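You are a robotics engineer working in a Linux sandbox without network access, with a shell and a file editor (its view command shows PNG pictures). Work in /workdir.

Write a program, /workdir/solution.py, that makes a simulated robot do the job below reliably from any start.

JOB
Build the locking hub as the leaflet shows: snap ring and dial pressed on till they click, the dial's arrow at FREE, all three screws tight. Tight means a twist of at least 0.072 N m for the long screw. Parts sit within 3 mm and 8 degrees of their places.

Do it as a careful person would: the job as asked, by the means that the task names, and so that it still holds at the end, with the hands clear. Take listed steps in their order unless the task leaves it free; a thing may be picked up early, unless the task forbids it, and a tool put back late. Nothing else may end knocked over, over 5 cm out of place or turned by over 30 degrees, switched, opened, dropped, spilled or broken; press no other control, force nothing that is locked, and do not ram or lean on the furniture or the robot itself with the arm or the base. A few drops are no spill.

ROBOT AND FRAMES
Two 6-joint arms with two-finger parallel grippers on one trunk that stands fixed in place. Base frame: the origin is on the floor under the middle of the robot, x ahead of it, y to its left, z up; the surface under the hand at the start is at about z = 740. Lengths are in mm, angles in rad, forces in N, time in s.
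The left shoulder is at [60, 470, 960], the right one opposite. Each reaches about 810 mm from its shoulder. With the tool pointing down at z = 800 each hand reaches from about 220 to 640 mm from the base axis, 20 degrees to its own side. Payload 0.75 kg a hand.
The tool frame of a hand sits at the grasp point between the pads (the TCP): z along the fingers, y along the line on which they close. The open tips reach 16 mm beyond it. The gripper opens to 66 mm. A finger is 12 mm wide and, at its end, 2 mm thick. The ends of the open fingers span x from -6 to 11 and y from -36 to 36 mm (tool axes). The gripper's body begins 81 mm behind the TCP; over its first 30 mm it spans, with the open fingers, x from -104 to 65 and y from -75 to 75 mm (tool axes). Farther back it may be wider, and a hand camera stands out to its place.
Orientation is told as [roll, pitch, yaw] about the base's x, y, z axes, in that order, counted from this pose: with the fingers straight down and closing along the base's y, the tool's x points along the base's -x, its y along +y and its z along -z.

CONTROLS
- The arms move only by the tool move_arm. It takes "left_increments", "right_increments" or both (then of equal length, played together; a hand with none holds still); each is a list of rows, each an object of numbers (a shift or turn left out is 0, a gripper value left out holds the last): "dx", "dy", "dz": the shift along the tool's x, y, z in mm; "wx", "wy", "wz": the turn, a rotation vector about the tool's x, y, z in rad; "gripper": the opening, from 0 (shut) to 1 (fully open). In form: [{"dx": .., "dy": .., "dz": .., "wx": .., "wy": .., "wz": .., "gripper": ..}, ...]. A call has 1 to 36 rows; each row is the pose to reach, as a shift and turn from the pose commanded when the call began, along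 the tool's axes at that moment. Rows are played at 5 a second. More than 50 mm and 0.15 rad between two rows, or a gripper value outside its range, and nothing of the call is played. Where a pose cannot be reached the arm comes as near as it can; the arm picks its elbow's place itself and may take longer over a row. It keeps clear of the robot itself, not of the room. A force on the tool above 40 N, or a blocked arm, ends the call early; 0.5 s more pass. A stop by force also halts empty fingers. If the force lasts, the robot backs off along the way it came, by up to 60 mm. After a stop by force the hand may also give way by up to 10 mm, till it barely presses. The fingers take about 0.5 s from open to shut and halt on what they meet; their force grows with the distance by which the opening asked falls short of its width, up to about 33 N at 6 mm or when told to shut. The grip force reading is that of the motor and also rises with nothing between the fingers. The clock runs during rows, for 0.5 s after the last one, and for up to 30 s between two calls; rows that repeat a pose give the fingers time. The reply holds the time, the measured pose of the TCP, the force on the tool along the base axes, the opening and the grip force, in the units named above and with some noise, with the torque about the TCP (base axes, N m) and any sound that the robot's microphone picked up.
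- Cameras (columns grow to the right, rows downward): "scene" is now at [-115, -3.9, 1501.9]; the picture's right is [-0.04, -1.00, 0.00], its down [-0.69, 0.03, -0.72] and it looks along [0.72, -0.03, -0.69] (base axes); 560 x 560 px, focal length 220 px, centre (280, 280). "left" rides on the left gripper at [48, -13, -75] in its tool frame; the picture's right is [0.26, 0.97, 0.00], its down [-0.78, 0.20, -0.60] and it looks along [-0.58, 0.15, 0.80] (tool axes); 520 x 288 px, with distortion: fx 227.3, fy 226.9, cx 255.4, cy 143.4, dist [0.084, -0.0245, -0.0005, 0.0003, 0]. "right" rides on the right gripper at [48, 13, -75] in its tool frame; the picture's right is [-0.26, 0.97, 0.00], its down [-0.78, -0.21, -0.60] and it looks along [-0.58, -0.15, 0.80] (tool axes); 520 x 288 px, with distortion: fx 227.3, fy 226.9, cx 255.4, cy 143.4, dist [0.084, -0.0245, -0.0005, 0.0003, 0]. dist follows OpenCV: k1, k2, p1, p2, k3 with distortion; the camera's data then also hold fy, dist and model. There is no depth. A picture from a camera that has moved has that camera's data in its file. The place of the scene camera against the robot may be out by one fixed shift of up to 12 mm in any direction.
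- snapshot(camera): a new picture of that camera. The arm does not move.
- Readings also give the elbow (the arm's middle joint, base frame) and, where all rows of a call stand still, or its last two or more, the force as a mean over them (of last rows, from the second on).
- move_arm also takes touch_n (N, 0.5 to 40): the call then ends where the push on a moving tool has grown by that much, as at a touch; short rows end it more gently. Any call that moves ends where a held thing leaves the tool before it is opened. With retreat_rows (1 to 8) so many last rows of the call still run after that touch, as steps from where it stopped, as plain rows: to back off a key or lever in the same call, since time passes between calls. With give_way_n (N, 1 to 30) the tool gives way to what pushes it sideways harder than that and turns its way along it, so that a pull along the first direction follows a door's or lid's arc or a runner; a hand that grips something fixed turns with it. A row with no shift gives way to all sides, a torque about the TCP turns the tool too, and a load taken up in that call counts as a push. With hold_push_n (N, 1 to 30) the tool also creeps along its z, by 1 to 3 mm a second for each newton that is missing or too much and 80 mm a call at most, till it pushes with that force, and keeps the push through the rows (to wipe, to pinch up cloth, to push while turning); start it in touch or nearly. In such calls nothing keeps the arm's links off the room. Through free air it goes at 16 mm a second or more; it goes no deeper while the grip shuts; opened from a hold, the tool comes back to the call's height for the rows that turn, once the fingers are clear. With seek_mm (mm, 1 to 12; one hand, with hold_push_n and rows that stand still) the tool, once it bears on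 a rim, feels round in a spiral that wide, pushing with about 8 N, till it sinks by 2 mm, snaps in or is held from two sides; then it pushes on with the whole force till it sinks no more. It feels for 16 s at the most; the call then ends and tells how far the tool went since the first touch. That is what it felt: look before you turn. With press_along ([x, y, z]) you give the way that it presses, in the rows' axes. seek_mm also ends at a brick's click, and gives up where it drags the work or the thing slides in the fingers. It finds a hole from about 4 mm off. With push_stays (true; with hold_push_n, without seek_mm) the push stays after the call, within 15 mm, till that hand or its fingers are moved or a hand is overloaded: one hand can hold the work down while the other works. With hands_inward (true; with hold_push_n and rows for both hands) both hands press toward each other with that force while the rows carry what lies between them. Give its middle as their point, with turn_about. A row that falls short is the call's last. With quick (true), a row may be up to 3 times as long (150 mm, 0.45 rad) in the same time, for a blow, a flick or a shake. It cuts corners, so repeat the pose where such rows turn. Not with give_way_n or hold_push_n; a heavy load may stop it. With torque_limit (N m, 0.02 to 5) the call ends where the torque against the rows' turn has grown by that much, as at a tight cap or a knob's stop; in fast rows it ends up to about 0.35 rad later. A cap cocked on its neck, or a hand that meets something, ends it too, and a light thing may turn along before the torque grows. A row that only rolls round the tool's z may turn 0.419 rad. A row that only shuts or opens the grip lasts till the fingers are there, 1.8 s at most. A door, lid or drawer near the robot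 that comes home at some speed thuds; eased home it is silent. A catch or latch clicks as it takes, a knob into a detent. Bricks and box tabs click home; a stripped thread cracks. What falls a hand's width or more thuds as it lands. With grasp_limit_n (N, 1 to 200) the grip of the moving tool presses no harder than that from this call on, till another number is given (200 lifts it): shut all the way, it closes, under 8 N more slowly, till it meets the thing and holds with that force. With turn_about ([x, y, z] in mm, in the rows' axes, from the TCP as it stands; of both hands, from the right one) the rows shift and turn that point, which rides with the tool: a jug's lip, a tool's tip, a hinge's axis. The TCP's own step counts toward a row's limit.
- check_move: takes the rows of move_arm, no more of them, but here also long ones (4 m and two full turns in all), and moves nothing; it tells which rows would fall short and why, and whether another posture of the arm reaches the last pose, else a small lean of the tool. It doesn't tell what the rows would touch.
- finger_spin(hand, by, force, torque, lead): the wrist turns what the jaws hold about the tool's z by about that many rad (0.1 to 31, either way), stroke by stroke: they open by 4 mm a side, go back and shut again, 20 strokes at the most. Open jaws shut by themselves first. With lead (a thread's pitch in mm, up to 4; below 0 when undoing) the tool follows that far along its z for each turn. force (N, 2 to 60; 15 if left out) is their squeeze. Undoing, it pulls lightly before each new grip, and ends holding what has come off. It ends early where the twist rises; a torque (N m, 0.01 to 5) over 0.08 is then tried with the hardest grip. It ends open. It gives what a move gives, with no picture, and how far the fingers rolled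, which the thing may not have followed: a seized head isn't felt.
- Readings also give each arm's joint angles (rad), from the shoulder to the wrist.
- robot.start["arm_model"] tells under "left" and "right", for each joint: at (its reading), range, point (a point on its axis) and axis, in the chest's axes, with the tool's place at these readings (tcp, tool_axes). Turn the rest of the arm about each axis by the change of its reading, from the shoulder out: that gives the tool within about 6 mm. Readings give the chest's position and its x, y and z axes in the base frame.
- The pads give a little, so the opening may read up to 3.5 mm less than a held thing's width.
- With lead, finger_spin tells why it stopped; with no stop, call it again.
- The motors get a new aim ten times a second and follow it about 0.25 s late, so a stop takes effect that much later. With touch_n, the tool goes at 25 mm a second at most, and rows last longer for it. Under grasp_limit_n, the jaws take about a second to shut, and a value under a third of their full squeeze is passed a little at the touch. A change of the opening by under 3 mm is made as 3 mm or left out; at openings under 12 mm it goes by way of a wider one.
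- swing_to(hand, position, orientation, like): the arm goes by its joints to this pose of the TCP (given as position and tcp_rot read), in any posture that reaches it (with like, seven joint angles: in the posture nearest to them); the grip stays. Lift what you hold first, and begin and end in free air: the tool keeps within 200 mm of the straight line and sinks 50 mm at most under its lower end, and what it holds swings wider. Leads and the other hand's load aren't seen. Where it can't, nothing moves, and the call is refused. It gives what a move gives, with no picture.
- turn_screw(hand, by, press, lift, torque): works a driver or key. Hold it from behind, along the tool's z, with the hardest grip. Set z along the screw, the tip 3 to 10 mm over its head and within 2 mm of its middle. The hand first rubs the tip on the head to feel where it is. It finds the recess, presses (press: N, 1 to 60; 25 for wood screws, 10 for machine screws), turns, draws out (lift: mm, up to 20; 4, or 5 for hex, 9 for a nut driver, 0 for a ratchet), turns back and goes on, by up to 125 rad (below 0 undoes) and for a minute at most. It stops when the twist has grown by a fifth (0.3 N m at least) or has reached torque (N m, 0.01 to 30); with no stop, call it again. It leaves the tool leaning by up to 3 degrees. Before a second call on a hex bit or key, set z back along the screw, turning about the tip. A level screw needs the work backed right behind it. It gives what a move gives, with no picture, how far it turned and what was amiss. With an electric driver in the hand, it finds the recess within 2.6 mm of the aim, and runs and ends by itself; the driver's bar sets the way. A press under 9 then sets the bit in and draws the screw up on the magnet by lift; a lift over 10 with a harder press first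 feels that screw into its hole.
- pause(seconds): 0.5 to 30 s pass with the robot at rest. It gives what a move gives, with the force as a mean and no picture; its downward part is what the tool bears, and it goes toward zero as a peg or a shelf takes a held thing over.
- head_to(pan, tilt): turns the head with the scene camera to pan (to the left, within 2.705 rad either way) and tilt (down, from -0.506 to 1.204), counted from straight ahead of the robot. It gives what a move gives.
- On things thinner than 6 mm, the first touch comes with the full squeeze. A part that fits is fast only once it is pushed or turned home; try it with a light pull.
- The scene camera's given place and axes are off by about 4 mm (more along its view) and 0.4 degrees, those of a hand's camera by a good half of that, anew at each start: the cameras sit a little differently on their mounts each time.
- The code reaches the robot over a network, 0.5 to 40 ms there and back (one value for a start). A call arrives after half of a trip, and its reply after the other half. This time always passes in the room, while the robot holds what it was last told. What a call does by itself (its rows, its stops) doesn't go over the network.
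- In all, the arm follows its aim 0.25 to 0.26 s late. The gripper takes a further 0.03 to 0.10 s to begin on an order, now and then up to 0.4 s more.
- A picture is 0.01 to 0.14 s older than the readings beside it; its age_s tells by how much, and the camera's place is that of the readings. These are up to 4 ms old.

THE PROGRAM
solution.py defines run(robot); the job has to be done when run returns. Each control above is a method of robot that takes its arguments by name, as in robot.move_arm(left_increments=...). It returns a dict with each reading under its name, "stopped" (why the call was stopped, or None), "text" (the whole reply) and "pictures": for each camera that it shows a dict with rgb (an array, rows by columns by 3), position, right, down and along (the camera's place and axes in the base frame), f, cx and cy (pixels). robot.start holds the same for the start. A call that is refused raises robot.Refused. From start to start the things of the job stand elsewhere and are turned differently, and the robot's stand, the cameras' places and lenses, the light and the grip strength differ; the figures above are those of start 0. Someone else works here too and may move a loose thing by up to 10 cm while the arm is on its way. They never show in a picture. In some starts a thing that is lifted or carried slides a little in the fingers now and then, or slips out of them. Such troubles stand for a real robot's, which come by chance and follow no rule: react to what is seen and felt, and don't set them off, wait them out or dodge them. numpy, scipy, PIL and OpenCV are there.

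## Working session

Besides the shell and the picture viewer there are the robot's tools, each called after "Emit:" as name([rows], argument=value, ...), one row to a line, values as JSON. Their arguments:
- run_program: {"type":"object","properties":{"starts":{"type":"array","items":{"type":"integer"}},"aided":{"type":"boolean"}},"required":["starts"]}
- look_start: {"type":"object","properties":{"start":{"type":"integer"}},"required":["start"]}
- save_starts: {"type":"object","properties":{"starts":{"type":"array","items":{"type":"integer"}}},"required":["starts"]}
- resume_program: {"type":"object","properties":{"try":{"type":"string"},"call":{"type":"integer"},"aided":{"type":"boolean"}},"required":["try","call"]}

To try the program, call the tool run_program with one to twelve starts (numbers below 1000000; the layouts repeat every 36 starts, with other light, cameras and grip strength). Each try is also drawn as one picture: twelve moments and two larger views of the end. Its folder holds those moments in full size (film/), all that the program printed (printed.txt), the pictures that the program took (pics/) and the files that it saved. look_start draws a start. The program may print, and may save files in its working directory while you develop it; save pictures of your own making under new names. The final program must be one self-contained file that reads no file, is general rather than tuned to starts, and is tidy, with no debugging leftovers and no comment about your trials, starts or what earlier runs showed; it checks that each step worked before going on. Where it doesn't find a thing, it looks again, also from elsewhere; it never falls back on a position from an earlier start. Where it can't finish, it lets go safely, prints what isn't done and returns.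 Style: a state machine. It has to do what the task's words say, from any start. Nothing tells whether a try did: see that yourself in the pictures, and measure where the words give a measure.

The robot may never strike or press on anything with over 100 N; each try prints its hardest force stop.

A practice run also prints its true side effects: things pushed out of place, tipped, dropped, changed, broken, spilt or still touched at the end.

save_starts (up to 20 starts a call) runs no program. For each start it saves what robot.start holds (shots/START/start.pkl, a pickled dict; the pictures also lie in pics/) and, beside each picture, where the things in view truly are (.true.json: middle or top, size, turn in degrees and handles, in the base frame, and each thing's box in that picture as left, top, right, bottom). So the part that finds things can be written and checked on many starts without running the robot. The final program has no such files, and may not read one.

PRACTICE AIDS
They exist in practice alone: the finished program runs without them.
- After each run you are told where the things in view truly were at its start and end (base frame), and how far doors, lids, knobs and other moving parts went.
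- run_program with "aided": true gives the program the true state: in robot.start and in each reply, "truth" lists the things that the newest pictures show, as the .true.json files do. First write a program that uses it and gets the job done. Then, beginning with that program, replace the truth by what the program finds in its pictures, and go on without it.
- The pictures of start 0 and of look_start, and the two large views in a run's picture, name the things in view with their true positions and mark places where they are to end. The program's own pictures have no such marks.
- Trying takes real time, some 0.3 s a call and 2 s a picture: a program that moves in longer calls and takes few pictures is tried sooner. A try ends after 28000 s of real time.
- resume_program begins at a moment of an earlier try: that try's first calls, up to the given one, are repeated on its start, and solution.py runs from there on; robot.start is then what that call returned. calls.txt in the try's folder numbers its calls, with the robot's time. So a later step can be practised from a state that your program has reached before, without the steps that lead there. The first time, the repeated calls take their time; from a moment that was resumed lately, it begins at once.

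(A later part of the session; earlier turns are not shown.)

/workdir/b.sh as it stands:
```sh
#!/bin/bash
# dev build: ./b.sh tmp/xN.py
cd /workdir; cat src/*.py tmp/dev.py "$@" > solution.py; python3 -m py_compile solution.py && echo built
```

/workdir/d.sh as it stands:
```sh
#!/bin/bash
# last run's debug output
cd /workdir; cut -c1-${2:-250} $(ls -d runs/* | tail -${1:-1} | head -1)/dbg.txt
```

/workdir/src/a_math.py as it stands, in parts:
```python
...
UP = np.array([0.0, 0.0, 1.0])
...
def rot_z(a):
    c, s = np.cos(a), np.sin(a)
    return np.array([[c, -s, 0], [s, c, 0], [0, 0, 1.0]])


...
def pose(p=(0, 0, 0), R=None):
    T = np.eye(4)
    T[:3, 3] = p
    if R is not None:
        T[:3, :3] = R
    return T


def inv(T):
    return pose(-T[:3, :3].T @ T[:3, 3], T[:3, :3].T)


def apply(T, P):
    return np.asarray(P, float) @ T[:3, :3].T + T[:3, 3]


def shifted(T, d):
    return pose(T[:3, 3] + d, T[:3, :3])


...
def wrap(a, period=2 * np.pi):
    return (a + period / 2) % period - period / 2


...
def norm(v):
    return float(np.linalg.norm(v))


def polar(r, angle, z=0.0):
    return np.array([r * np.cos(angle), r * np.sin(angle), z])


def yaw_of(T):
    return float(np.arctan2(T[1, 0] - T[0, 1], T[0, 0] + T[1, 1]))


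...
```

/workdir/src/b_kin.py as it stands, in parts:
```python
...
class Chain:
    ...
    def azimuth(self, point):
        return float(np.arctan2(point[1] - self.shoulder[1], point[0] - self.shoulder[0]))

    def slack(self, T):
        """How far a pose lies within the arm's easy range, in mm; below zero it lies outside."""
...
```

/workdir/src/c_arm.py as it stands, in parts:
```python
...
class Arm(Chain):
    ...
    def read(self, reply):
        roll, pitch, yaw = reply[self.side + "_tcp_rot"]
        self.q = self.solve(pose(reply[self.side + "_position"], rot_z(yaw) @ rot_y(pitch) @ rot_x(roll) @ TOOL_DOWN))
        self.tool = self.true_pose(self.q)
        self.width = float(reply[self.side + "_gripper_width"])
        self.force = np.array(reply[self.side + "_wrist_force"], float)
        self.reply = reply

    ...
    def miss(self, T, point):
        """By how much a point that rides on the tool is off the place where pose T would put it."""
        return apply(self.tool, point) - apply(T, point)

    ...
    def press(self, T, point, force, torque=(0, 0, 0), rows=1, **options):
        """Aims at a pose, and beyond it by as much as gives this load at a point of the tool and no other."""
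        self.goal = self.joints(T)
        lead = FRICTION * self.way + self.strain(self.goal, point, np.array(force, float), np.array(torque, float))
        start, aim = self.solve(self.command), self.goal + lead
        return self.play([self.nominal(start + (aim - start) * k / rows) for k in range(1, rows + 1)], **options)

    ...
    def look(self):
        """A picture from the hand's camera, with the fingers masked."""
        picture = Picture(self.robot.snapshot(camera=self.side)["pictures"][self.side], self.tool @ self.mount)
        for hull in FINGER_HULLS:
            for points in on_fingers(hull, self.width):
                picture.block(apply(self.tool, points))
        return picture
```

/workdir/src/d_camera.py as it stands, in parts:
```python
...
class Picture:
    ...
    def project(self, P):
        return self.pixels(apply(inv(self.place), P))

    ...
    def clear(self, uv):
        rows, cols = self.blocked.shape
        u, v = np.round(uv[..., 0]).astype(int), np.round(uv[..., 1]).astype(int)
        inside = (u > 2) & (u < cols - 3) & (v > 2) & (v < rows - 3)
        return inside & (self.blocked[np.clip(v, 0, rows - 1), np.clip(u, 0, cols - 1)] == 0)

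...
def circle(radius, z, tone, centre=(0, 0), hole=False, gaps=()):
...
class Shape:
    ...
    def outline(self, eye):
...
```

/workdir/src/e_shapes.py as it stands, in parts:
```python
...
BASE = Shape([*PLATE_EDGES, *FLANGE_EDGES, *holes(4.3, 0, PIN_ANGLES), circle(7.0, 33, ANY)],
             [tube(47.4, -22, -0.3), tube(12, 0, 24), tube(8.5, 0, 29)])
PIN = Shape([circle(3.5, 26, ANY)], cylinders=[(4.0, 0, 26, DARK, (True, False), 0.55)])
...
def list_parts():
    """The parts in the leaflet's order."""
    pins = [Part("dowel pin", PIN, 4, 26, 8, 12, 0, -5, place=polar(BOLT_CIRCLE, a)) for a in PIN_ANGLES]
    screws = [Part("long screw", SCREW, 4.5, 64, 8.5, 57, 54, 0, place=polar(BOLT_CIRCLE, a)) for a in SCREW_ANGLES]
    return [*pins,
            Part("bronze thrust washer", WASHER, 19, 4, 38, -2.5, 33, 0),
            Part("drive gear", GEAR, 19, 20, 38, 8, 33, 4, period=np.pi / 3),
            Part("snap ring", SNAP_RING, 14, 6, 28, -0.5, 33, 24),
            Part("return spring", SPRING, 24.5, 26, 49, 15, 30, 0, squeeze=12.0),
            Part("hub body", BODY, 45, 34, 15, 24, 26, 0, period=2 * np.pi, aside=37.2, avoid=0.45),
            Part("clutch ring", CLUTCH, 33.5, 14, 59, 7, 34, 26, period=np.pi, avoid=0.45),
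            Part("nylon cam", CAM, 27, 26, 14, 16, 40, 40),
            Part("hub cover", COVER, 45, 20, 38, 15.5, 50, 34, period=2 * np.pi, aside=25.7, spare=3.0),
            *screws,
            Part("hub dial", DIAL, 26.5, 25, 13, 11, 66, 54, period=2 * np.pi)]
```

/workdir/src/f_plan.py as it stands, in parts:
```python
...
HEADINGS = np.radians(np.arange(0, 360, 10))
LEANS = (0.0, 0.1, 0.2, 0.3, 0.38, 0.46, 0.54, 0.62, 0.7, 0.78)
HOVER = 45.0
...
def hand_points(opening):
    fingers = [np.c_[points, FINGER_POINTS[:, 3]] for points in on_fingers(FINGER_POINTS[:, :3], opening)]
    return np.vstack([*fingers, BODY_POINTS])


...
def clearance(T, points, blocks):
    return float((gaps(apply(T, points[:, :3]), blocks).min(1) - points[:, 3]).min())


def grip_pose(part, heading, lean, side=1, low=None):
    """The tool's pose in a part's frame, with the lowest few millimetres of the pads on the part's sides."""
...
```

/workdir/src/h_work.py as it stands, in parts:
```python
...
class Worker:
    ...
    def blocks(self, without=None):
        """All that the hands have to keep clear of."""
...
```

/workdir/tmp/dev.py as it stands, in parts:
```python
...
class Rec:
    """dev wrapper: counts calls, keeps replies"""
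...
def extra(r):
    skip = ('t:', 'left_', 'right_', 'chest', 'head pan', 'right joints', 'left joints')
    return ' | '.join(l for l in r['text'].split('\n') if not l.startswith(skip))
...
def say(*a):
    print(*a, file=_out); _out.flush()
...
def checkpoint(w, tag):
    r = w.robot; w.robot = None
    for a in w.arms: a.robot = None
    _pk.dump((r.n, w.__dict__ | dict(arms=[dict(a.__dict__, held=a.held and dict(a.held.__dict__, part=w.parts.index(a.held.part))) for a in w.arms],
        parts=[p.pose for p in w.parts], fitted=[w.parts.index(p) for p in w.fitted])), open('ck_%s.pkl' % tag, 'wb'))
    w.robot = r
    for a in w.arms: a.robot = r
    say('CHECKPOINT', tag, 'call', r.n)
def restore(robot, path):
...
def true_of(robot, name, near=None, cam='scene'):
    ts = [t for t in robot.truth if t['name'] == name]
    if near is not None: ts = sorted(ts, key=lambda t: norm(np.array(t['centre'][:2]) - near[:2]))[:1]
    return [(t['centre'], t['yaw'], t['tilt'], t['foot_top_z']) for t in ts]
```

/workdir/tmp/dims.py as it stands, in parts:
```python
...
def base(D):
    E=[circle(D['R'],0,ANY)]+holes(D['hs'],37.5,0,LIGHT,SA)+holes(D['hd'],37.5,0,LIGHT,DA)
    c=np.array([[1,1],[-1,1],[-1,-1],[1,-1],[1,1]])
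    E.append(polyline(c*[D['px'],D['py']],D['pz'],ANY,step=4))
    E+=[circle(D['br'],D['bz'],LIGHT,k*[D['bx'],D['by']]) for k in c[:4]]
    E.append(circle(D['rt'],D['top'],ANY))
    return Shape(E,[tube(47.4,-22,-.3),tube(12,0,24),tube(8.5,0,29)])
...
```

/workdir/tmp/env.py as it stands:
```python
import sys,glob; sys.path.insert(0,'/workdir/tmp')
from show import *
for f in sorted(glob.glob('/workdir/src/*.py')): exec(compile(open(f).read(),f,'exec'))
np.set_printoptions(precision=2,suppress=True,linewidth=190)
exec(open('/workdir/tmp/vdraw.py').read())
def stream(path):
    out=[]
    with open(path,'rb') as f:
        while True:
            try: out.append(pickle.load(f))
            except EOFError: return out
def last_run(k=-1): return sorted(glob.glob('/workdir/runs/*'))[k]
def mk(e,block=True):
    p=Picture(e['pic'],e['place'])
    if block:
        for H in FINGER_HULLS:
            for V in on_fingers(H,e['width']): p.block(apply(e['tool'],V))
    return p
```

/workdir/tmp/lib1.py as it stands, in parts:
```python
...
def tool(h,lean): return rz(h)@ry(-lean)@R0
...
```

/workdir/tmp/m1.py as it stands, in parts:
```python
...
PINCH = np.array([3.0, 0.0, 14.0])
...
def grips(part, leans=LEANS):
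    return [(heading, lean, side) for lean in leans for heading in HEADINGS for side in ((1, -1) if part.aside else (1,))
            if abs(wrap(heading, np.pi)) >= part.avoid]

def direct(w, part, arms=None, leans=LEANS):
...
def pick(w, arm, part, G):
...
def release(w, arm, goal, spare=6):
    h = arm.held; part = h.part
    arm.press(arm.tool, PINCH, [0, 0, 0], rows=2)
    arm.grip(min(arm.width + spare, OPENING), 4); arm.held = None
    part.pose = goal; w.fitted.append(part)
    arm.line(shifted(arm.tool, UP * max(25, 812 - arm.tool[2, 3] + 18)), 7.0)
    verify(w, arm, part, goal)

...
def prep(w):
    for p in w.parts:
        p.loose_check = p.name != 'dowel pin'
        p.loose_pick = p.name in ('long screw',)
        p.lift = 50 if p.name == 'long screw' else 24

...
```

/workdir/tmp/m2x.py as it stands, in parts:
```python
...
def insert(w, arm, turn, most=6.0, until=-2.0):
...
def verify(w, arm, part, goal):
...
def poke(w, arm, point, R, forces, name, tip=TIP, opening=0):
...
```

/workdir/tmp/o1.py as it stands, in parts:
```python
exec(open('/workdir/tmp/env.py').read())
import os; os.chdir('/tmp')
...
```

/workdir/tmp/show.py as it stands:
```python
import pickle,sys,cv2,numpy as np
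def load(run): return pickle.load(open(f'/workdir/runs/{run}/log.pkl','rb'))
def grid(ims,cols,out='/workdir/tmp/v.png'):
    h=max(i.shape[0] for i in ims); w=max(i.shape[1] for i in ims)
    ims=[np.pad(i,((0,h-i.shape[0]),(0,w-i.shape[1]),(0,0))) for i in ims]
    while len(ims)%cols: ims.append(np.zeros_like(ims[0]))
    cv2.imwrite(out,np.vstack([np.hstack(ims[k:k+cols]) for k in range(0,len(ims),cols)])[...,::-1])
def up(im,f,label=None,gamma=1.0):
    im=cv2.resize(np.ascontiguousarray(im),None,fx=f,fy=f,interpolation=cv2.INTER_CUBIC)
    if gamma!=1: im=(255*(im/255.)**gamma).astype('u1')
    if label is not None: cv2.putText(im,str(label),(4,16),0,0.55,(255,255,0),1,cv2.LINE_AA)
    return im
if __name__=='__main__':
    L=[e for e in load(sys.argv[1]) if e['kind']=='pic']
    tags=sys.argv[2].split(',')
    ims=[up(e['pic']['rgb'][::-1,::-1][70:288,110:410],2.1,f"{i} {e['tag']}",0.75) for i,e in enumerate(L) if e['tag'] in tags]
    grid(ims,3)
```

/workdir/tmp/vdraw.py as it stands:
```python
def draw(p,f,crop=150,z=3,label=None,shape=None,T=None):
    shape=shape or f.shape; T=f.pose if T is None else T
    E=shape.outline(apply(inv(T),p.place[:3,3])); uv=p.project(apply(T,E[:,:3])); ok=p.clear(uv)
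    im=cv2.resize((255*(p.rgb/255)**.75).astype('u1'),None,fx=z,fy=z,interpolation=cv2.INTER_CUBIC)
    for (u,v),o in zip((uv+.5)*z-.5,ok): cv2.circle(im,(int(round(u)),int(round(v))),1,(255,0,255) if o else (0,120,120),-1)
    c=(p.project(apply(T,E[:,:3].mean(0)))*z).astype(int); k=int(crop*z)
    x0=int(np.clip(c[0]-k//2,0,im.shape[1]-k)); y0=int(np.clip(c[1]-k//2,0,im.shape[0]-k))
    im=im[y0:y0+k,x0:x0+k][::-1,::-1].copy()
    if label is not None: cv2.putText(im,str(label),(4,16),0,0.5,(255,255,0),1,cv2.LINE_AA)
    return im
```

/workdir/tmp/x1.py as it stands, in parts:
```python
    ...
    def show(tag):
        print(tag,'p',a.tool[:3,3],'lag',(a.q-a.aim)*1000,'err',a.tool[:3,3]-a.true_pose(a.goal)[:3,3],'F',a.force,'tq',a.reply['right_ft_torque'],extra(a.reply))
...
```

```bash
cd /workdir && cat > tmp/fv.py <<'E'
# view fits of a run: fv.py run [idx,...] [crop] [-n] ; centres on the last fitted thing of the picture
exec(open('/workdir/tmp/env.py').read())
run=last_run() if sys.argv[1]=='-' else '/workdir/runs/'+sys.argv[1]
P=stream(run+'/pics.pkl'); F=stream(run+'/fits.pkl') if glob.glob(run+'/fits.pkl') else []
idx=[int(x) for x in sys.argv[2].split(',')] if len(sys.argv)>2 and sys.argv[2]!='all' else range(len(P))
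crop=int(sys.argv[3]) if len(sys.argv)>3 else 200
parts=list_parts(); ims=[]; k=440; z=k/crop; last={}
for i in idx:
    p=mk(P[i]); im=cv2.resize((255*(p.rgb/255)**.7).astype('u1'),None,fx=z,fy=z,interpolation=cv2.INTER_CUBIC)
    c=apply(P[i]['tool'],[0,0,25])
    for j,kk,T in F:
        if j<=i and P[j]['side']==P[i]['side'] and (j==i or norm(P[j]['tool']-P[i]['tool'])<1): c=apply(T,[0,0,10])
        if j==i and '-n' not in sys.argv:
            sh=BASE if kk<0 else parts[kk].shape
            E=sh.outline(apply(inv(T),p.place[:3,3])); uv=p.project(apply(T,E[:,:3])); ok=p.clear(uv)
            for (u,v),o in zip((uv+.5)*z-.5,ok):
                if o: cv2.circle(im,(int(round(u)),int(round(v))),0 if kk<0 else 1,(255,0,255),-1)
    c=(p.project(c)*z).astype(int)
    x0=int(np.clip(c[0]-k//2,0,im.shape[1]-k)); y0=int(np.clip(c[1]-k//2,0,max(0,im.shape[0]-k)))
    im=im[y0:y0+k,x0:x0+k][::-1,::-1].copy(); cv2.putText(im,str(i),(4,16),0,0.6,(255,255,0),1,cv2.LINE_AA); ims.append(im)
grid(ims,3)
E
python3 tmp/fv.py - 1,2,5,6,13,14 110 -n
```

```text
(no output)
```

View /workdir/tmp/v.png

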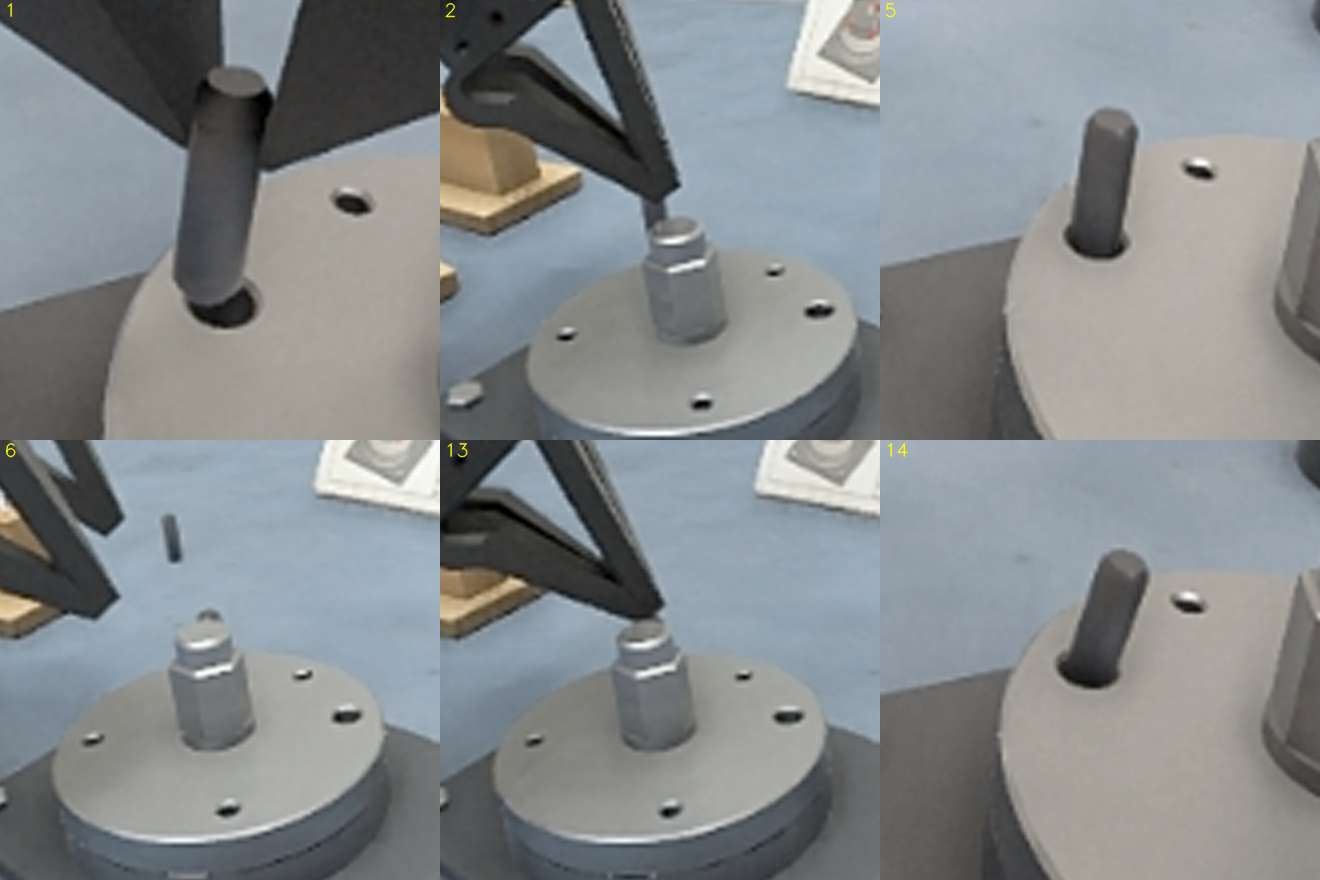

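```bash
cd /workdir && for d in runs/00*; do echo $d $(ls $d/pics | grep -c png) $(ls $d | tr '\n' ' '); done; ls runs/003_start0/pics | grep png | head -40; ls runs/002_start1/pics | grep png | head -40; cat tmp/show.py
```

```text
runs/002_start1 3 pics
runs/003_start0 10 calls.txt film film.png pics printed.txt solution.py
runs/004_start16 4 calls.txt film film.png pics printed.txt solution.py
runs/004_start2 4 calls.txt film film.png pics printed.txt solution.py
runs/005_start2 22 calls.txt film film.png pics printed.txt solution.py
runs/007_start12 64 calls.txt film film.png log.pkl pics printed.txt solution.py
runs/008_start12 79 calls.txt film film.png pics printed.txt solution.py
runs/008_start48 79 calls.txt film film.png pics printed.txt solution.py
runs/008_start8 86 calls.txt film film.png log.pkl pics printed.txt solution.py
runs/009_start12 3 calls.txt film film.png pics printed.txt solution.py
runs/009_start8 3 calls.txt film film.png pics printed.txt solution.py
000_left.png
000_right.png
000_scene.png
003_right.png
006_right.png
008_right.png
010_right.png
012_right.png
015_right.png
017_right.png
000_left.png
000_right.png
000_scene.png
import pickle,sys,cv2,numpy as np
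def load(run): return pickle.load(open(f'/workdir/runs/{run}/log.pkl','rb'))
def grid(ims,cols,out='/workdir/tmp/v.png'):
    h=max(i.shape[0] for i in ims); w=max(i.shape[1] for i in ims)
    ims=[np.pad(i,((0,h-i.shape[0]),(0,w-i.shape[1]),(0,0))) for i in ims]
    while len(ims)%cols: ims.append(np.zeros_like(ims[0]))
    cv2.imwrite(out,np.vstack([np.hstack(ims[k:k+cols]) for k in range(0,len(ims),cols)])[...,::-1])
def up(im,f,label=None,gamma=1.0):
    im=cv2.resize(np.ascontiguousarray(im),None,fx=f,fy=f,interpolation=cv2.INTER_CUBIC)
    if gamma!=1: im=(255*(im/255.)**gamma).astype('u1')
    if label is not None: cv2.putText(im,str(label),(4,16),0,0.55,(255,255,0),1,cv2.LINE_AA)
    return im
if __name__=='__main__':
    L=[e for e in load(sys.argv[1]) if e['kind']=='pic']
    tags=sys.argv[2].split(',')
    ims=[up(e['pic']['rgb'][::-1,::-1][70:288,110:410],2.1,f"{i} {e['tag']}",0.75) for i,e in enumerate(L) if e['tag'] in tags]
    grid(ims,3)
```

```bash
cd /workdir && python3 - <<'E'
exec(open('tmp/show.py').read().split("if __name__")[0])
import glob
fs=sorted(glob.glob('runs/003_start0/pics/*right.png'))[1:]+sorted(glob.glob('runs/005_start2/pics/*.png'))[3:]
ims=[up(cv2.imread(f)[::-1,::-1,::-1][:288,:520],0.5,f[5:8]+f[-14:-4]) for f in fs]
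grid(ims,5)
E
```

```text
(no output)
```

View /workdir/tmp/v.png

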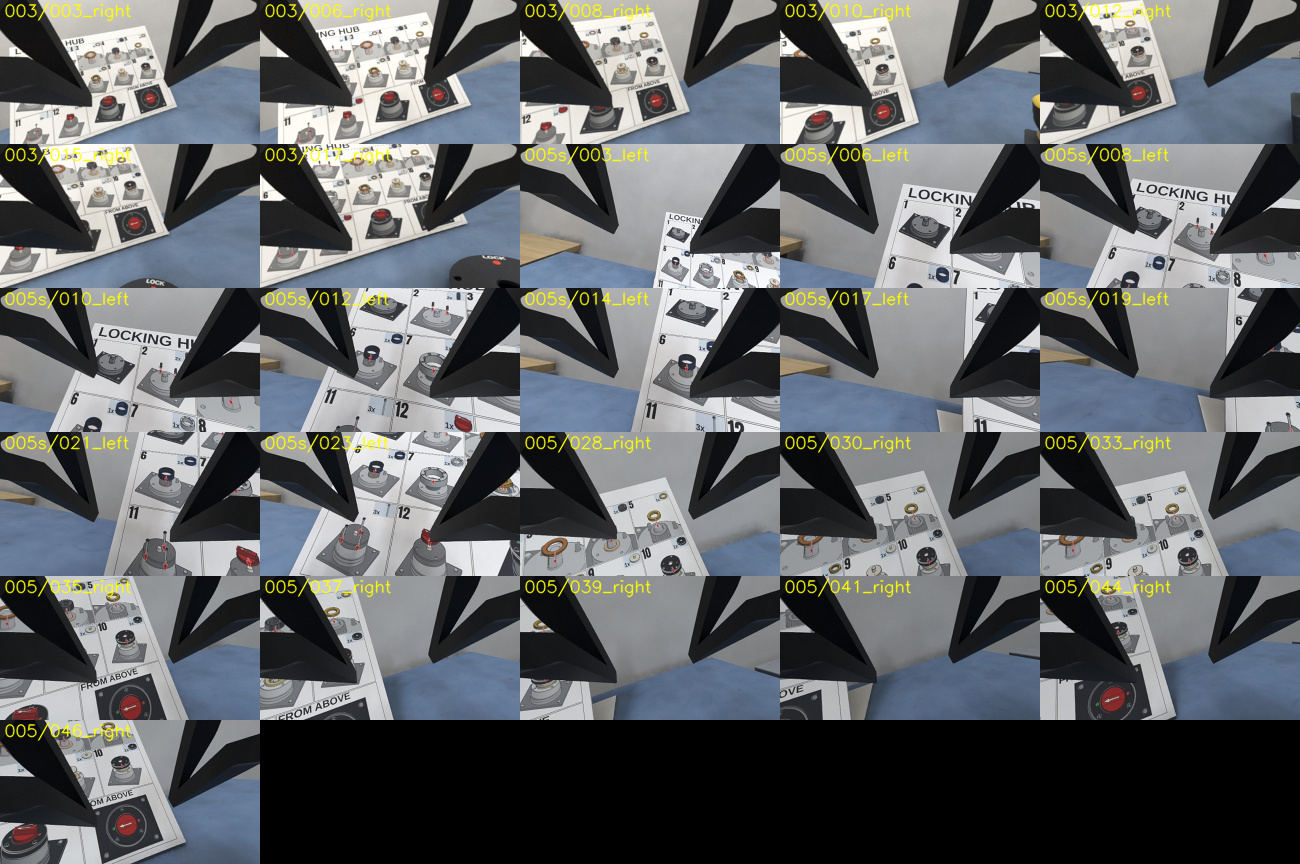

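```bash
cd /workdir && python3 - <<'E'
exec(open('tmp/show.py').read().split("if __name__")[0])
def c(f,x,y,s=110): 
    im=cv2.imread('runs/005_start2/pics/'+f+'.png')[::-1,::-1,::-1]
    x=int(np.clip(x-s//2,0,520-s)); y=int(np.clip(y-s//2,0,288-s))
    return up(im[y:y+s,x:x+s],440/s,f)
grid([c('021_left',330,110),c('023_left',345,95),c('012_left',335,50),c('033_right',265,170),c('033_right',350,150),c('023_left',160,220,130)],3)
E
```

```text
(no output)
```

View /workdir/tmp/v.png

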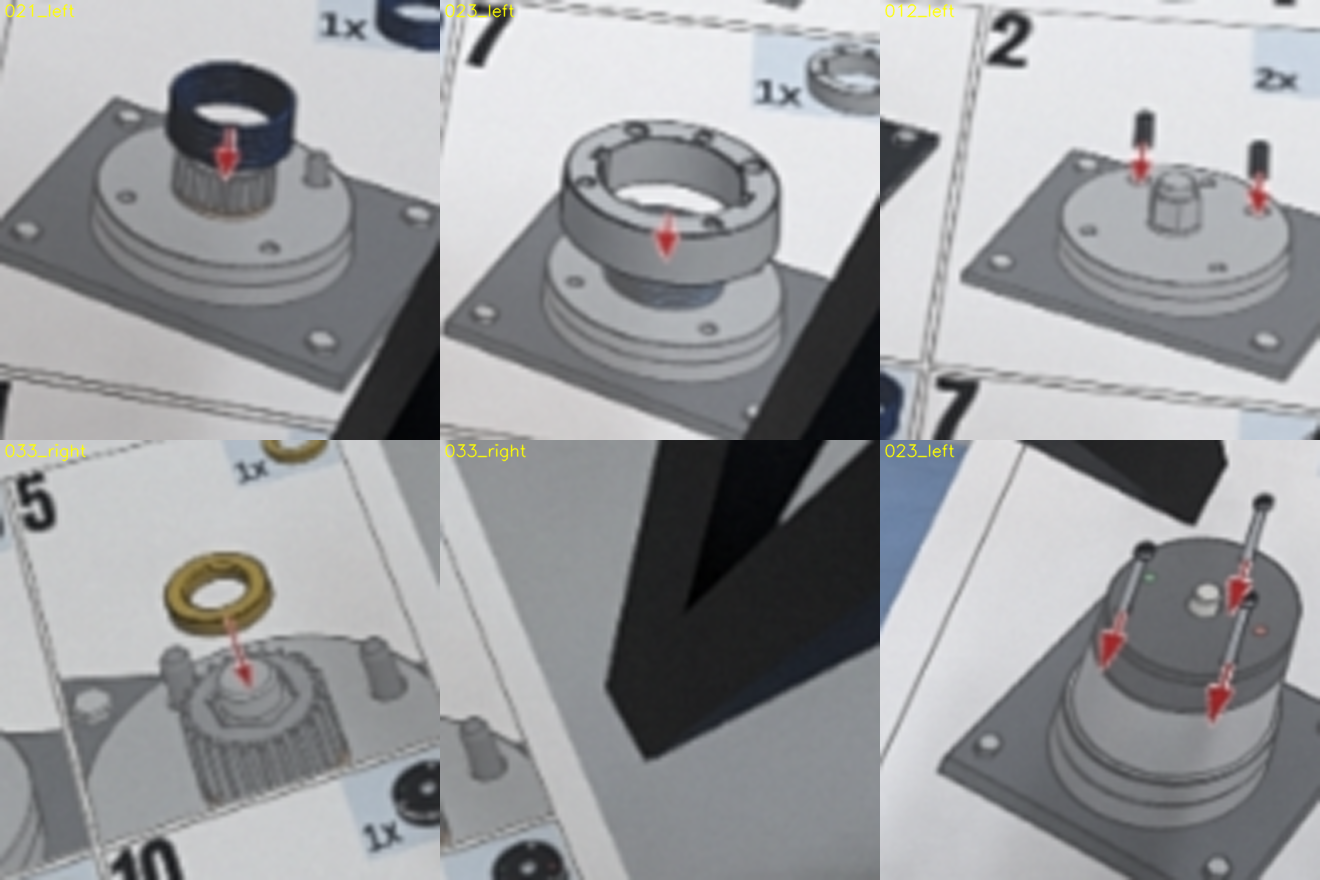

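```bash
cd /workdir && cat > tmp/x10.py <<'E'
def run(robot):
    robot=Rec(robot); w=restore(robot,'/workdir/runs/013_start9/ck_cal.pkl'); prep(w)
    part = w.parts[0]; part.low = 16
    _, arm, G, turn, info = direct(w, part)[0]
    pick(w, arm, part, G)
    goal = insert(w, arm, turn, 6.0)
    checkpoint(w, 'in')
    h = arm.held; tip = h.pose[:3, 3]; T = goal @ inv(h.pose); az = rot_z(arm.azimuth(goal[:3, 3]))
    for f in (9, 12, 15, 18, 21, 24, 27, 30, 33):
        r = arm.press(shifted(T, UP * (arm.miss(T, tip)[2] - 1.0)), tip, -UP * f, rows=2); reply = arm.reply
        arm.look()
        say('   push', f, arm.miss(T, tip) @ az, 'F', np.round(arm.force @ az), arm.width, true_of(w.robot, part.name, goal[:3, 3]), extra(reply)[:100])
        if r: break
    release(w, arm, goal)
E
./b.sh tmp/m1.py tmp/m2x.py tmp/x10.py
```

```text
built
```

Emit:
resume_program(try="013_start9", call=25, aided=true)

```text
start 9: the program ran to its end; ended at 92 s after 47 calls; force stops 0; side effects: none; picture: runs/023_start9/film.png
truly, at the start (base frame, mm): dowel pin middle [529.0, 403.0, 753.0], turned 177.0 degrees; dowel pin middle [682.0, 215.0, 753.0], turned 69.0 degrees; bronze thrust washer middle [436.0, 285.0, 766.0], turned -92.0 degrees; drive gear middle [412.0, 28.0, 750.0], turned -52.0 degrees; return spring middle [472.0, 133.0, 753.0], turned 32.0 degrees; hub body middle [451.0, -184.0, 757.0], turned -75.0 degrees; clutch ring middle [405.0, -306.0, 747.0], turned 58.0 degrees; nylon cam middle [590.0, -383.0, 753.0], turned 74.0 degrees; hub cover middle [661.0, -126.0, 750.0], turned 86.0 degrees; snap ring middle [429.0, 216.0, 767.0], turned -92.0 degrees; long screw middle [597.0, 320.0, 784.0], turned -85.0 degrees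; long screw middle [601.0, 280.0, 784.0], turned -85.0 degrees; long screw middle [604.0, 240.0, 784.0], turned -85.0 degrees; hub dial middle [519.0, -293.0, 752.0], turned -135.0 degrees; gear board middle [470.0, 274.0, 753.0], turned -92.0 degrees; long screw holder middle [601.0, 280.0, 766.0], turned -85.0 degrees
truly, at the end (base frame, mm): dowel pin middle [570.0, 63.0, 776.0], turned -149.0 degrees; dowel pin middle [682.0, 215.0, 753.0], turned 69.0 degrees; bronze thrust washer middle [436.0, 285.0, 766.0], turned -92.0 degrees; drive gear middle [412.0, 28.0, 750.0], turned -52.0 degrees; return spring middle [472.0, 133.0, 753.0], turned 32.0 degrees; hub body middle [451.0, -184.0, 757.0], turned -75.0 degrees; clutch ring middle [405.0, -306.0, 747.0], turned 58.0 degrees; nylon cam middle [590.0, -383.0, 753.0], turned 74.0 degrees; hub cover middle [661.0, -126.0, 750.0], turned 86.0 degrees; snap ring middle [429.0, 216.0, 767.0], turned -92.0 degrees; hub dial middle [519.0, -293.0, 752.0], turned -135.0 degrees; long screw holder middle [601.0, 280.0, 766.0], turned -85.0 degrees; gear board middle [470.0, 274.0, 753.0], turned -92.0 degrees; stubby screwdriver middle [639.0, -283.0, 794.0], turned -83.0 degrees; hub leaflet middle [876.0, -2.0, 873.0], turned -95.0 degrees
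```

```bash
cd /workdir && ./d.sh
```

```text
pick dowel pin pic 0 score 0.74 [ 1.69  9.88 -0.26  0.01  0.02  0.  ] at [538.77 400.8  739.74] truth [([529.0, 403.0, 753.0], 177.0, 0, [740.0, 766.0])]
  miss [-0.61  0.03 -0.37]
  width 6.5 force 28.0 moved [ 0.22  0.58  0.09 -0.11  0.11 -0.  ]
  post right [ 74.4  -0.    0.6 260. ]
  base left pic 1 score 0.63 seen 115 [ 1.7 -0.6  0.7 -0.1  0.  -0. ]
  base right pic 2 score 0.83 seen 294 [ 1.1  0.4 -0.3  0.1  0.1 -0. ]
  hand score 0.89 seen 63 w 6.1 moved [-2.8 -0.   1.5 -0.2  1.6  0. ] rel [25.1 31.9  9.8] tilt 2.6 yaw -40.0 truth [([570.0, 67.0, 792.0], -151.0, 1, [779.0, 805.0])]
  hover 0 [-0.54 -0.39  4.19]
    push 0 lat [-0.62 -0.56] z 1.2 rot [-0.2 -0.3  0. ] F [-1. -0.  2.] w 6.1 
    push 0 lat [-1.3  -0.76] z -2.1 rot [ 0. -0. -0.] F [-4. -0.  2.] w 6.1 
    push 0 lat [-0.43 -0.47] z -3.2 rot [-0.1 -0.1  0. ] F [-8. -0.  6.] w 6.1 
    push 3 lat [-0.62 -0.29] z -4.2 rot [ 0.  -0.2 -0.1] F [-6. -0.  4.] w 6.1 
    push 0 lat [-0.46 -0.33] z -4.3 rot [-0.  -0.2 -0.2] F [-9. -1.  5.] w 6.1 
    push 3 lat [-0.54 -0.26] z -4.4 rot [-0.  -0.2  0. ] F [-6. -0.  5.] w 6.1 
    push 6 lat [-0.57 -0.25] z -4.5 rot [-0.1 -0.1 -0.2] F [-5.  0.  9.] w 6.1 
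  base left pic 3 score 0.76 seen 96 [ 0.7 -0.1  0.  -0.2  0.1 -0. ]
  base right pic 4 score 0.87 seen 296 [ 0.2 -0.5 -2.1  0.   0.1 -0.1]
  hand score 0.76 seen 34 w 6.1 moved [ 1.2  0.2 -0.4  0.1 -1.  -0. ] rel [28.  25.6 -4.1] tilt 1.2 yaw -40.2 truth [([571.0, 62.0, 779.0], -151.0, 2, [766.0, 792.0])]
CHECKPOINT in call 48
   push 9 [0.22 0.25 0.67] F [-3. -0. 10.] 6.5 [([571.0, 62.0, 779.0], -150.0, 5, [766.0, 792.0])] 
   push 12 [-1.16  0.16 -2.85] F [ 4. -0. 11.] 6.5 [([570.0, 63.0, 776.0], -149.0, 11, [763.0, 790.0])] 
   push 15 [-1.07  0.34 -2.95] F [ 2. -0. 17.] 6.5 [([570.0, 63.0, 776.0], -149.0, 11, [762.0, 790.0])] 
   push 18 [-1.18  0.43 -5.67] F [-0.  0. 20.] 6.5 [([570.0, 63.0, 776.0], -149.0, 11, [762.0, 790.0])] 
   push 21 [-2.19  0.76 -9.92] F [-2. -0. 21.] 6.5 [([570.0, 63.0, 776.0], -149.0, 10, [762.0, 790.0])] 
   push 24 [-2.02  0.81 -9.99] F [-3. -0. 30.] 6.5 [([570.0, 63.0, 776.0], -150.0, 11, [762.0, 790.0])] 
   push 27 [-2.06  0.97 -9.96] F [-6.  0. 31.] 6.5 [([570.0, 63.0, 776.0], -149.0, 10, [762.0, 790.0])] 
   push 30 [-2.09  0.91 -9.91] F [-10.  -0.  34.] 6.5 [([570.0, 63.0, 776.0], -149.0, 10, [762.0, 790.0])] 
   push 33 [-2.09  0.91 -9.91] F [-11.   1.  37.] 6.5 [([570.0, 63.0, 776.0], -149.0, 10, [762.0, 790.0])] 
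  base left pic 14 score 0.75 seen 154 [ 0.7 -0.1 -0.1 -0.1  0.1  0. ]
  base right pic 15 score 0.87 seen 304 [-0.3 -1.4 -2.6  0.   0.1 -0.1]
  after score 0.78 rel [ 24.8  28.   -7.3  -0.6  -1.4 -40.1] truth [([570.0, 63.0, 776.0], -149.0, 11, [762.0, 790.0])]
```

```bash
cd /workdir && cat > tmp/x10.py <<'E'
def run(robot):
    robot=Rec(robot); w=restore(robot,'/workdir/runs/023_start9/ck_in.pkl'); prep(w)
    arm=w.arms[0]; h = arm.held; part=h.part; T = arm.tool.copy(); a=arm.azimuth(T[:3, 3]); az = rot_z(a); tip=PINCH
    for f,s in ((8,0),(10,0),(12,0),(12,1),(12,-1),(12,0),(14,1),(14,-1),(14,0),(16,1),(16,-1),(16,0),(0,0)):
        r = arm.press(shifted(T, UP * (arm.miss(T, tip)[2] - 1.0)+polar(1.5*s,a)), tip, -UP * f, rows=2); reply = arm.reply
        arm.look()
        say('   push', f, s, arm.miss(T, tip) @ az, 'F', np.round(arm.force @ az), arm.width, true_of(w.robot, part.name, T[:3, 3]), extra(reply)[:100])
        if r: break
    release(w, arm, w.base@part.home)
E
./b.sh tmp/m1.py tmp/m2x.py tmp/x10.py
```

```text
built
```

Emit:
resume_program(try="023_start9", call=48, aided=true)

```text
start 9: the program ran to its end; ended at 95 s after 32 calls; force stops 0; side effects: none; picture: runs/024_start9/film.png
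truly, at the start (base frame, mm): dowel pin middle [529.0, 403.0, 753.0], turned 177.0 degrees; dowel pin middle [682.0, 215.0, 753.0], turned 69.0 degrees; bronze thrust washer middle [436.0, 285.0, 766.0], turned -92.0 degrees; drive gear middle [412.0, 28.0, 750.0], turned -52.0 degrees; return spring middle [472.0, 133.0, 753.0], turned 32.0 degrees; hub body middle [451.0, -184.0, 757.0], turned -75.0 degrees; clutch ring middle [405.0, -306.0, 747.0], turned 58.0 degrees; nylon cam middle [590.0, -383.0, 753.0], turned 74.0 degrees; hub cover middle [661.0, -126.0, 750.0], turned 86.0 degrees; snap ring middle [429.0, 216.0, 767.0], turned -92.0 degrees; long screw middle [597.0, 320.0, 784.0], turned -85.0 degrees; long screw middle [601.0, 280.0, 784.0], turned -85.0 degrees; long screw middle [604.0, 240.0, 784.0], turned -85.0 degrees; hub dial middle [519.0, -293.0, 752.0], turned -135.0 degrees; gear board middle [470.0, 274.0, 753.0], turned -92.0 degrees; long screw holder middle [601.0, 280.0, 766.0], turned -85.0 degrees
truly, at the end (base frame, mm): dowel pin middle [571.0, 62.0, 775.0], turned -131.0 degrees; bronze thrust washer middle [436.0, 285.0, 766.0], turned -92.0 degrees; drive gear middle [412.0, 28.0, 750.0], turned -52.0 degrees; return spring middle [472.0, 133.0, 753.0], turned 32.0 degrees; hub body middle [451.0, -184.0, 757.0], turned -75.0 degrees; clutch ring middle [405.0, -306.0, 747.0], turned 58.0 degrees; nylon cam middle [590.0, -383.0, 753.0], turned 74.0 degrees; hub cover middle [661.0, -126.0, 750.0], turned 86.0 degrees; snap ring middle [429.0, 216.0, 767.0], turned -92.0 degrees; hub dial middle [519.0, -293.0, 752.0], turned -135.0 degrees; long screw holder middle [601.0, 280.0, 766.0], turned -85.0 degrees; gear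 board middle [470.0, 274.0, 753.0], turned -92.0 degrees; stubby screwdriver middle [639.0, -283.0, 794.0], turned -83.0 degrees; hub leaflet middle [876.0, -2.0, 873.0], turned -95.0 degrees
```

```bash
cd /workdir && ./d.sh
```

```text
   push 8 0 [ 0.17  0.   -1.25] F [ 1. -0.  9.] 6.5 [([571.0, 62.0, 778.0], -131.0, 2, [765.0, 791.0])] 
   push 10 0 [ 0.06 -0.08 -2.24] F [ 1. -1. 11.] 6.5 [([571.0, 62.0, 777.0], -131.0, 3, [764.0, 791.0])] 
   push 12 0 [-0.05  0.24 -2.82] F [ 7. -1. 14.] 6.5 [([571.0, 62.0, 777.0], -131.0, 3, [763.0, 790.0])] 
   push 12 1 [ 0.18 -0.09 -4.34] F [-8.  1. 16.] 6.5 [([571.0, 62.0, 775.0], -131.0, 3, [762.0, 789.0])] 
   push 12 -1 [-0.   -0.1  -4.33] F [ 4. -0. 15.] 6.5 [([571.0, 62.0, 775.0], -131.0, 3, [762.0, 789.0])] 
   push 12 0 [-0.08 -0.05 -4.47] F [-4.  0. 15.] 6.5 [([571.0, 62.0, 775.0], -131.0, 3, [762.0, 788.0])] 
   push 14 1 [-0.14  0.04 -4.87] F [-5. -0. 18.] 6.5 [([571.0, 62.0, 775.0], -131.0, 3, [762.0, 788.0])] 
   push 14 -1 [-0.29  0.06 -5.05] F [ 9. -1. 14.] 6.5 [([571.0, 62.0, 775.0], -131.0, 4, [762.0, 788.0])] 
   push 14 0 [-0.29  0.06 -5.05] F [ 2.  0. 15.] 6.5 [([571.0, 62.0, 775.0], -131.0, 4, [762.0, 788.0])] 
   push 16 1 [-0.52 -0.13 -7.81] F [-5. -0. 18.] 6.5 [([571.0, 62.0, 775.0], -131.0, 4, [762.0, 788.0])] 
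   push 16 -1 [-0.62 -0.06 -8.91] F [ 7. -0. 17.] 6.5 [([571.0, 62.0, 775.0], -131.0, 4, [762.0, 788.0])] 
   push 16 0 [-0.69 -0.11 -9.72] F [ 2.  0. 19.] 6.5 [([571.0, 62.0, 775.0], -131.0, 5, [762.0, 788.0])] 
   push 0 0 [ -0.63  -0.48 -10.03] F [-7.  0.  0.] 6.5 [([571.0, 62.0, 775.0], -131.0, 5, [761.0, 788.0])] 
  base left pic 13 score 0.75 seen 155 [ 0.6 -0.4 -0.3 -0.1  0.1  0. ]
  base right pic 14 score 0.86 seen 304 [-0.3 -1.4 -2.6  0.   0.1 -0.1]
  after score 0.74 rel [25.2 26.8 -8.1 -1.2  0.  -0. ] truth [([571.0, 62.0, 775.0], -131.0, 5, [761.0, 788.0])]
```

```bash
cd /workdir && cat > tmp/x10.py <<'E'
def run(robot):
    robot=Rec(robot); w=restore(robot,'/workdir/runs/023_start9/ck_in.pkl'); prep(w)
    arm=w.arms[0]; h = arm.held; part=h.part; T = arm.tool.copy(); a=arm.azimuth(T[:3, 3]); az = rot_z(a); tip=PINCH
    for f,s in ((8,0),(10,0),(12,0),(12,1),(12,0),(13,1),(13,0),(0,0)):
        r = arm.press(shifted(T, UP * (arm.miss(T, tip)[2] - 1.0)+polar(1.5*s,a)), tip, -UP * f, rows=2); reply = arm.reply
        arm.look()
        say('   push', f, s, arm.miss(T, tip) @ az, 'F', np.round(arm.force @ az), arm.width, true_of(w.robot, part.name, T[:3, 3]), extra(reply)[:100])
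        if r: break
    release(w, arm, w.base@part.home)
    checkpoint(w,'rel')
    top = true_of(robot, part.name, part.pose[:3, 3])[0][3][1]
    poke(w, arm, np.r_[part.pose[:2, 3], top], arm.tool[:3, :3], (0, 5, 10, 15, 20, 24, 28, 32), part.name)
    verify(w, arm, part, part.pose)
    checkpoint(w,'p0')
E
./b.sh tmp/m1.py tmp/m2x.py tmp/x10.py
```

```text
built
```

Emit:
resume_program(try="023_start9", call=48, aided=true)

```text
start 9: the program ran to its end; ended at 112 s after 52 calls; force stops 0; side effects: none; picture: runs/025_start9/film.png
truly, at the start (base frame, mm): dowel pin middle [529.0, 403.0, 753.0], turned 177.0 degrees; dowel pin middle [682.0, 215.0, 753.0], turned 69.0 degrees; bronze thrust washer middle [436.0, 285.0, 766.0], turned -92.0 degrees; drive gear middle [412.0, 28.0, 750.0], turned -52.0 degrees; return spring middle [472.0, 133.0, 753.0], turned 32.0 degrees; hub body middle [451.0, -184.0, 757.0], turned -75.0 degrees; clutch ring middle [405.0, -306.0, 747.0], turned 58.0 degrees; nylon cam middle [590.0, -383.0, 753.0], turned 74.0 degrees; hub cover middle [661.0, -126.0, 750.0], turned 86.0 degrees; snap ring middle [429.0, 216.0, 767.0], turned -92.0 degrees; long screw middle [597.0, 320.0, 784.0], turned -85.0 degrees; long screw middle [601.0, 280.0, 784.0], turned -85.0 degrees; long screw middle [604.0, 240.0, 784.0], turned -85.0 degrees; hub dial middle [519.0, -293.0, 752.0], turned -135.0 degrees; gear board middle [470.0, 274.0, 753.0], turned -92.0 degrees; long screw holder middle [601.0, 280.0, 766.0], turned -85.0 degrees
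truly, at the end (base frame, mm): dowel pin middle [572.0, 62.0, 772.0], turned -134.0 degrees; bronze thrust washer middle [436.0, 285.0, 766.0], turned -92.0 degrees; drive gear middle [412.0, 28.0, 750.0], turned -52.0 degrees; return spring middle [472.0, 133.0, 753.0], turned 32.0 degrees; hub body middle [451.0, -184.0, 757.0], turned -75.0 degrees; clutch ring middle [405.0, -306.0, 747.0], turned 58.0 degrees; nylon cam middle [590.0, -383.0, 753.0], turned 74.0 degrees; hub cover middle [661.0, -126.0, 750.0], turned 86.0 degrees; snap ring middle [429.0, 216.0, 767.0], turned -92.0 degrees; hub dial middle [519.0, -293.0, 752.0], turned -135.0 degrees; long screw holder middle [601.0, 280.0, 766.0], turned -85.0 degrees; gear board middle [470.0, 274.0, 753.0], turned -92.0 degrees; stubby screwdriver middle [639.0, -283.0, 794.0], turned -83.0 degrees; hub leaflet middle [876.0, -2.0, 873.0], turned -95.0 degrees
```

```bash
cd /workdir && ./d.sh
```

```text
   push 8 0 [-0.26 -0.12 -1.14] F [ 4.  0. 10.] 6.5 [([571.0, 62.0, 778.0], -131.0, 2, [765.0, 792.0])] 
   push 10 0 [-0.04 -0.02 -2.23] F [ 2. -0.  9.] 6.5 [([571.0, 62.0, 777.0], -131.0, 3, [764.0, 790.0])] 
   push 12 0 [-0.3   0.03 -3.24] F [ 5.  0. 13.] 6.5 [([571.0, 62.0, 776.0], -131.0, 3, [763.0, 789.0])] 
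   push 12 1 [-0.1  -0.05 -4.14] F [-7.  0. 16.] 6.5 [([571.0, 62.0, 776.0], -131.0, 3, [762.0, 789.0])] 
   push 12 0 [-0.1  -0.05 -4.24] F [ 1. -0. 16.] 6.5 [([571.0, 62.0, 775.0], -131.0, 3, [762.0, 789.0])] 
   push 13 1 [ 0.19  0.17 -4.78] F [-7.  1. 16.] 6.5 [([571.0, 62.0, 775.0], -131.0, 3, [762.0, 788.0])] 
   push 13 0 [ 0.13  0.25 -4.88] F [ 3. -0. 16.] 6.5 [([571.0, 62.0, 775.0], -131.0, 3, [762.0, 788.0])] 
   push 0 0 [ 0.37 -0.05 -5.09] F [0. 0. 8.] 6.5 [([571.0, 62.0, 775.0], -131.0, 2, [762.0, 788.0])] 
  base left pic 8 score 0.75 seen 153 [ 0.6 -0.2 -0.3 -0.1  0.1  0. ]
  base right pic 9 score 0.87 seen 304 [-0.2 -1.4 -2.6  0.   0.1 -0.1]
  after score 0.69 rel [25.6 27.  -8.  -0.4 -0.1 -0. ] truth [([571.0, 62.0, 775.0], -131.0, 2, [762.0, 788.0])]
CHECKPOINT rel call 70
   poke 0 [-1.15  0.09  0.63] F [-3. -1.  1.] [([571.0, 62.0, 775.0], -131.0, 2, [762.0, 788.0])] 
   poke 5 [-1.82  0.24 -2.11] F [ 2. -1.  7.] [([571.0, 62.0, 775.0], -131.0, 2, [761.0, 788.0])] 
   poke 10 [-1.15  1.14 -2.3 ] F [-6.  1. 16.] [([571.0, 62.0, 774.0], -132.0, 2, [761.0, 788.0])] 
   poke 15 [-1.24  2.47 -3.44] F [ 1.  0. 19.] [([572.0, 62.0, 773.0], -134.0, 5, [760.0, 787.0])] 
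   poke 20 [-1.55  2.44 -3.92] F [-0.  0. 24.] [([572.0, 62.0, 773.0], -134.0, 5, [759.0, 786.0])] 
   poke 24 [-1.89  2.43 -4.53] F [-9.  0. 28.] [([572.0, 62.0, 772.0], -134.0, 6, [759.0, 786.0])] 
   poke 28 [-1.96  2.47 -4.51] F [-0.  1. 32.] [([572.0, 62.0, 772.0], -134.0, 6, [759.0, 786.0])] 
   poke 32 [-1.94  2.61 -4.51] F [-5.  1. 35.] [([572.0, 62.0, 772.0], -134.0, 6, [759.0, 786.0])] 
  base left pic 18 score 0.75 seen 154 [ 0.5 -0.4 -0.2 -0.1  0.1  0. ]
  base right pic 19 score 0.89 seen 299 [-0.  -1.4 -2.1  0.   0.1 -0.1]
  after score 0.59 rel [ 26.   27.3 -10.4  -1.3   0.3  -0. ] truth [([572.0, 62.0, 772.0], -134.0, 5, [759.0, 786.0])]
CHECKPOINT p0 call 100
```

```bash
cd /workdir
sed -i 's/LEANS = (0.0, 0.1, 0.2, 0.3, 0.38, 0.46, 0.54, 0.62, 0.7, 0.78)/LEANS = (0.0, 0.1, 0.2, 0.3, 0.38, 0.46, 0.54, 0.62, 0.7, 0.78, 0.86, 0.94)/' src/f_plan.py
sed -i 's/Part("dowel pin", PIN, 4, 26, 8, 12, 0, -5,/Part("dowel pin", PIN, 4, 26, 8, 15, 0, -10,/' src/e_shapes.py
cat > tmp/o1.py <<'E'
exec(open('/workdir/tmp/env.py').read())
import os; os.chdir('/tmp')
exec(open('/workdir/tmp/dev.py').read()); exec(open('/workdir/tmp/m1.py').read())
class Fake:
    Refused=Exception
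    def __init__(s,n): s.start=pickle.load(open(f'/workdir/shots/{n}/start.pkl','rb'))
w=restore(Rec(Fake(9)),'/workdir/runs/025_start9/ck_p0.pkl'); prep(w)
print(np.array(w.fixtures))
for k in (1,9):
    p=w.parts[k]; pl=direct(w,p); print(p.name,p.pose[:3,3],len(pl),pl and (pl[0][1].side,np.array(pl[0][4])))
    for arm in w.arms:
        out=[]
        for h,lean,side in grips(p):
            T=p.pose@grip_pose(p,h,lean,side); s=arm.slack(T)
            if s>-6: out.append((round(clearance(T,hand_points(p.opening),w.blocks(p)),1),round(s,1),round(np.degrees(wrap(h+yaw_of(p.pose)))),lean,side))
        print(arm.side,sorted(out)[::-1][:8])
E
python3 tmp/o1.py
```

```text
[[ 470.    274.     -1.61  100.     75.      0.    752.  ]
 [ 601.    280.     -1.48   70.     15.      0.    792.  ]
 [ 601.    280.     -1.48   70.     30.      0.    750.  ]
 [ 639.   -283.     -1.45    0.      0.     22.    843.  ]
 [ 637.   -279.     -1.34   25.     25.      0.    780.  ]]
dowel pin [682. 215. 740.] 0 []
left [(-0.4, np.float64(10.0), -11, 0.54, 1), (-0.7, np.float64(10.9), -31, 0.54, 1), (-1.7, np.float64(-3.5), -11, 0.46, 1), (-1.9, np.float64(2.6), 9, 0.62, 1), (-2.1, np.float64(19.9), -31, 0.62, 1), (-2.1, np.float64(19.0), -11, 0.62, 1), (-2.1, np.float64(13.0), -1, 0.62, 1), (-2.1, np.float64(5.7), -51, 0.62, 1)]
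right []
hub cover [ 661. -126.  740.] 0 []
left []
right [(15.5, np.float64(22.9), 46, 0.7, 1), (15.5, np.float64(20.2), 6, 0.7, -1), (15.5, np.float64(19.3), 26, 0.7, 1), (15.5, np.float64(19.0), 56, 0.7, 1), (15.5, np.float64(17.1), 46, 0.62, 1), (15.5, np.float64(16.7), 36, 0.62, 1), (15.5, np.float64(14.8), 36, 0.7, 1), (15.5, np.float64(14.8), 6, 0.62, -1)]
```

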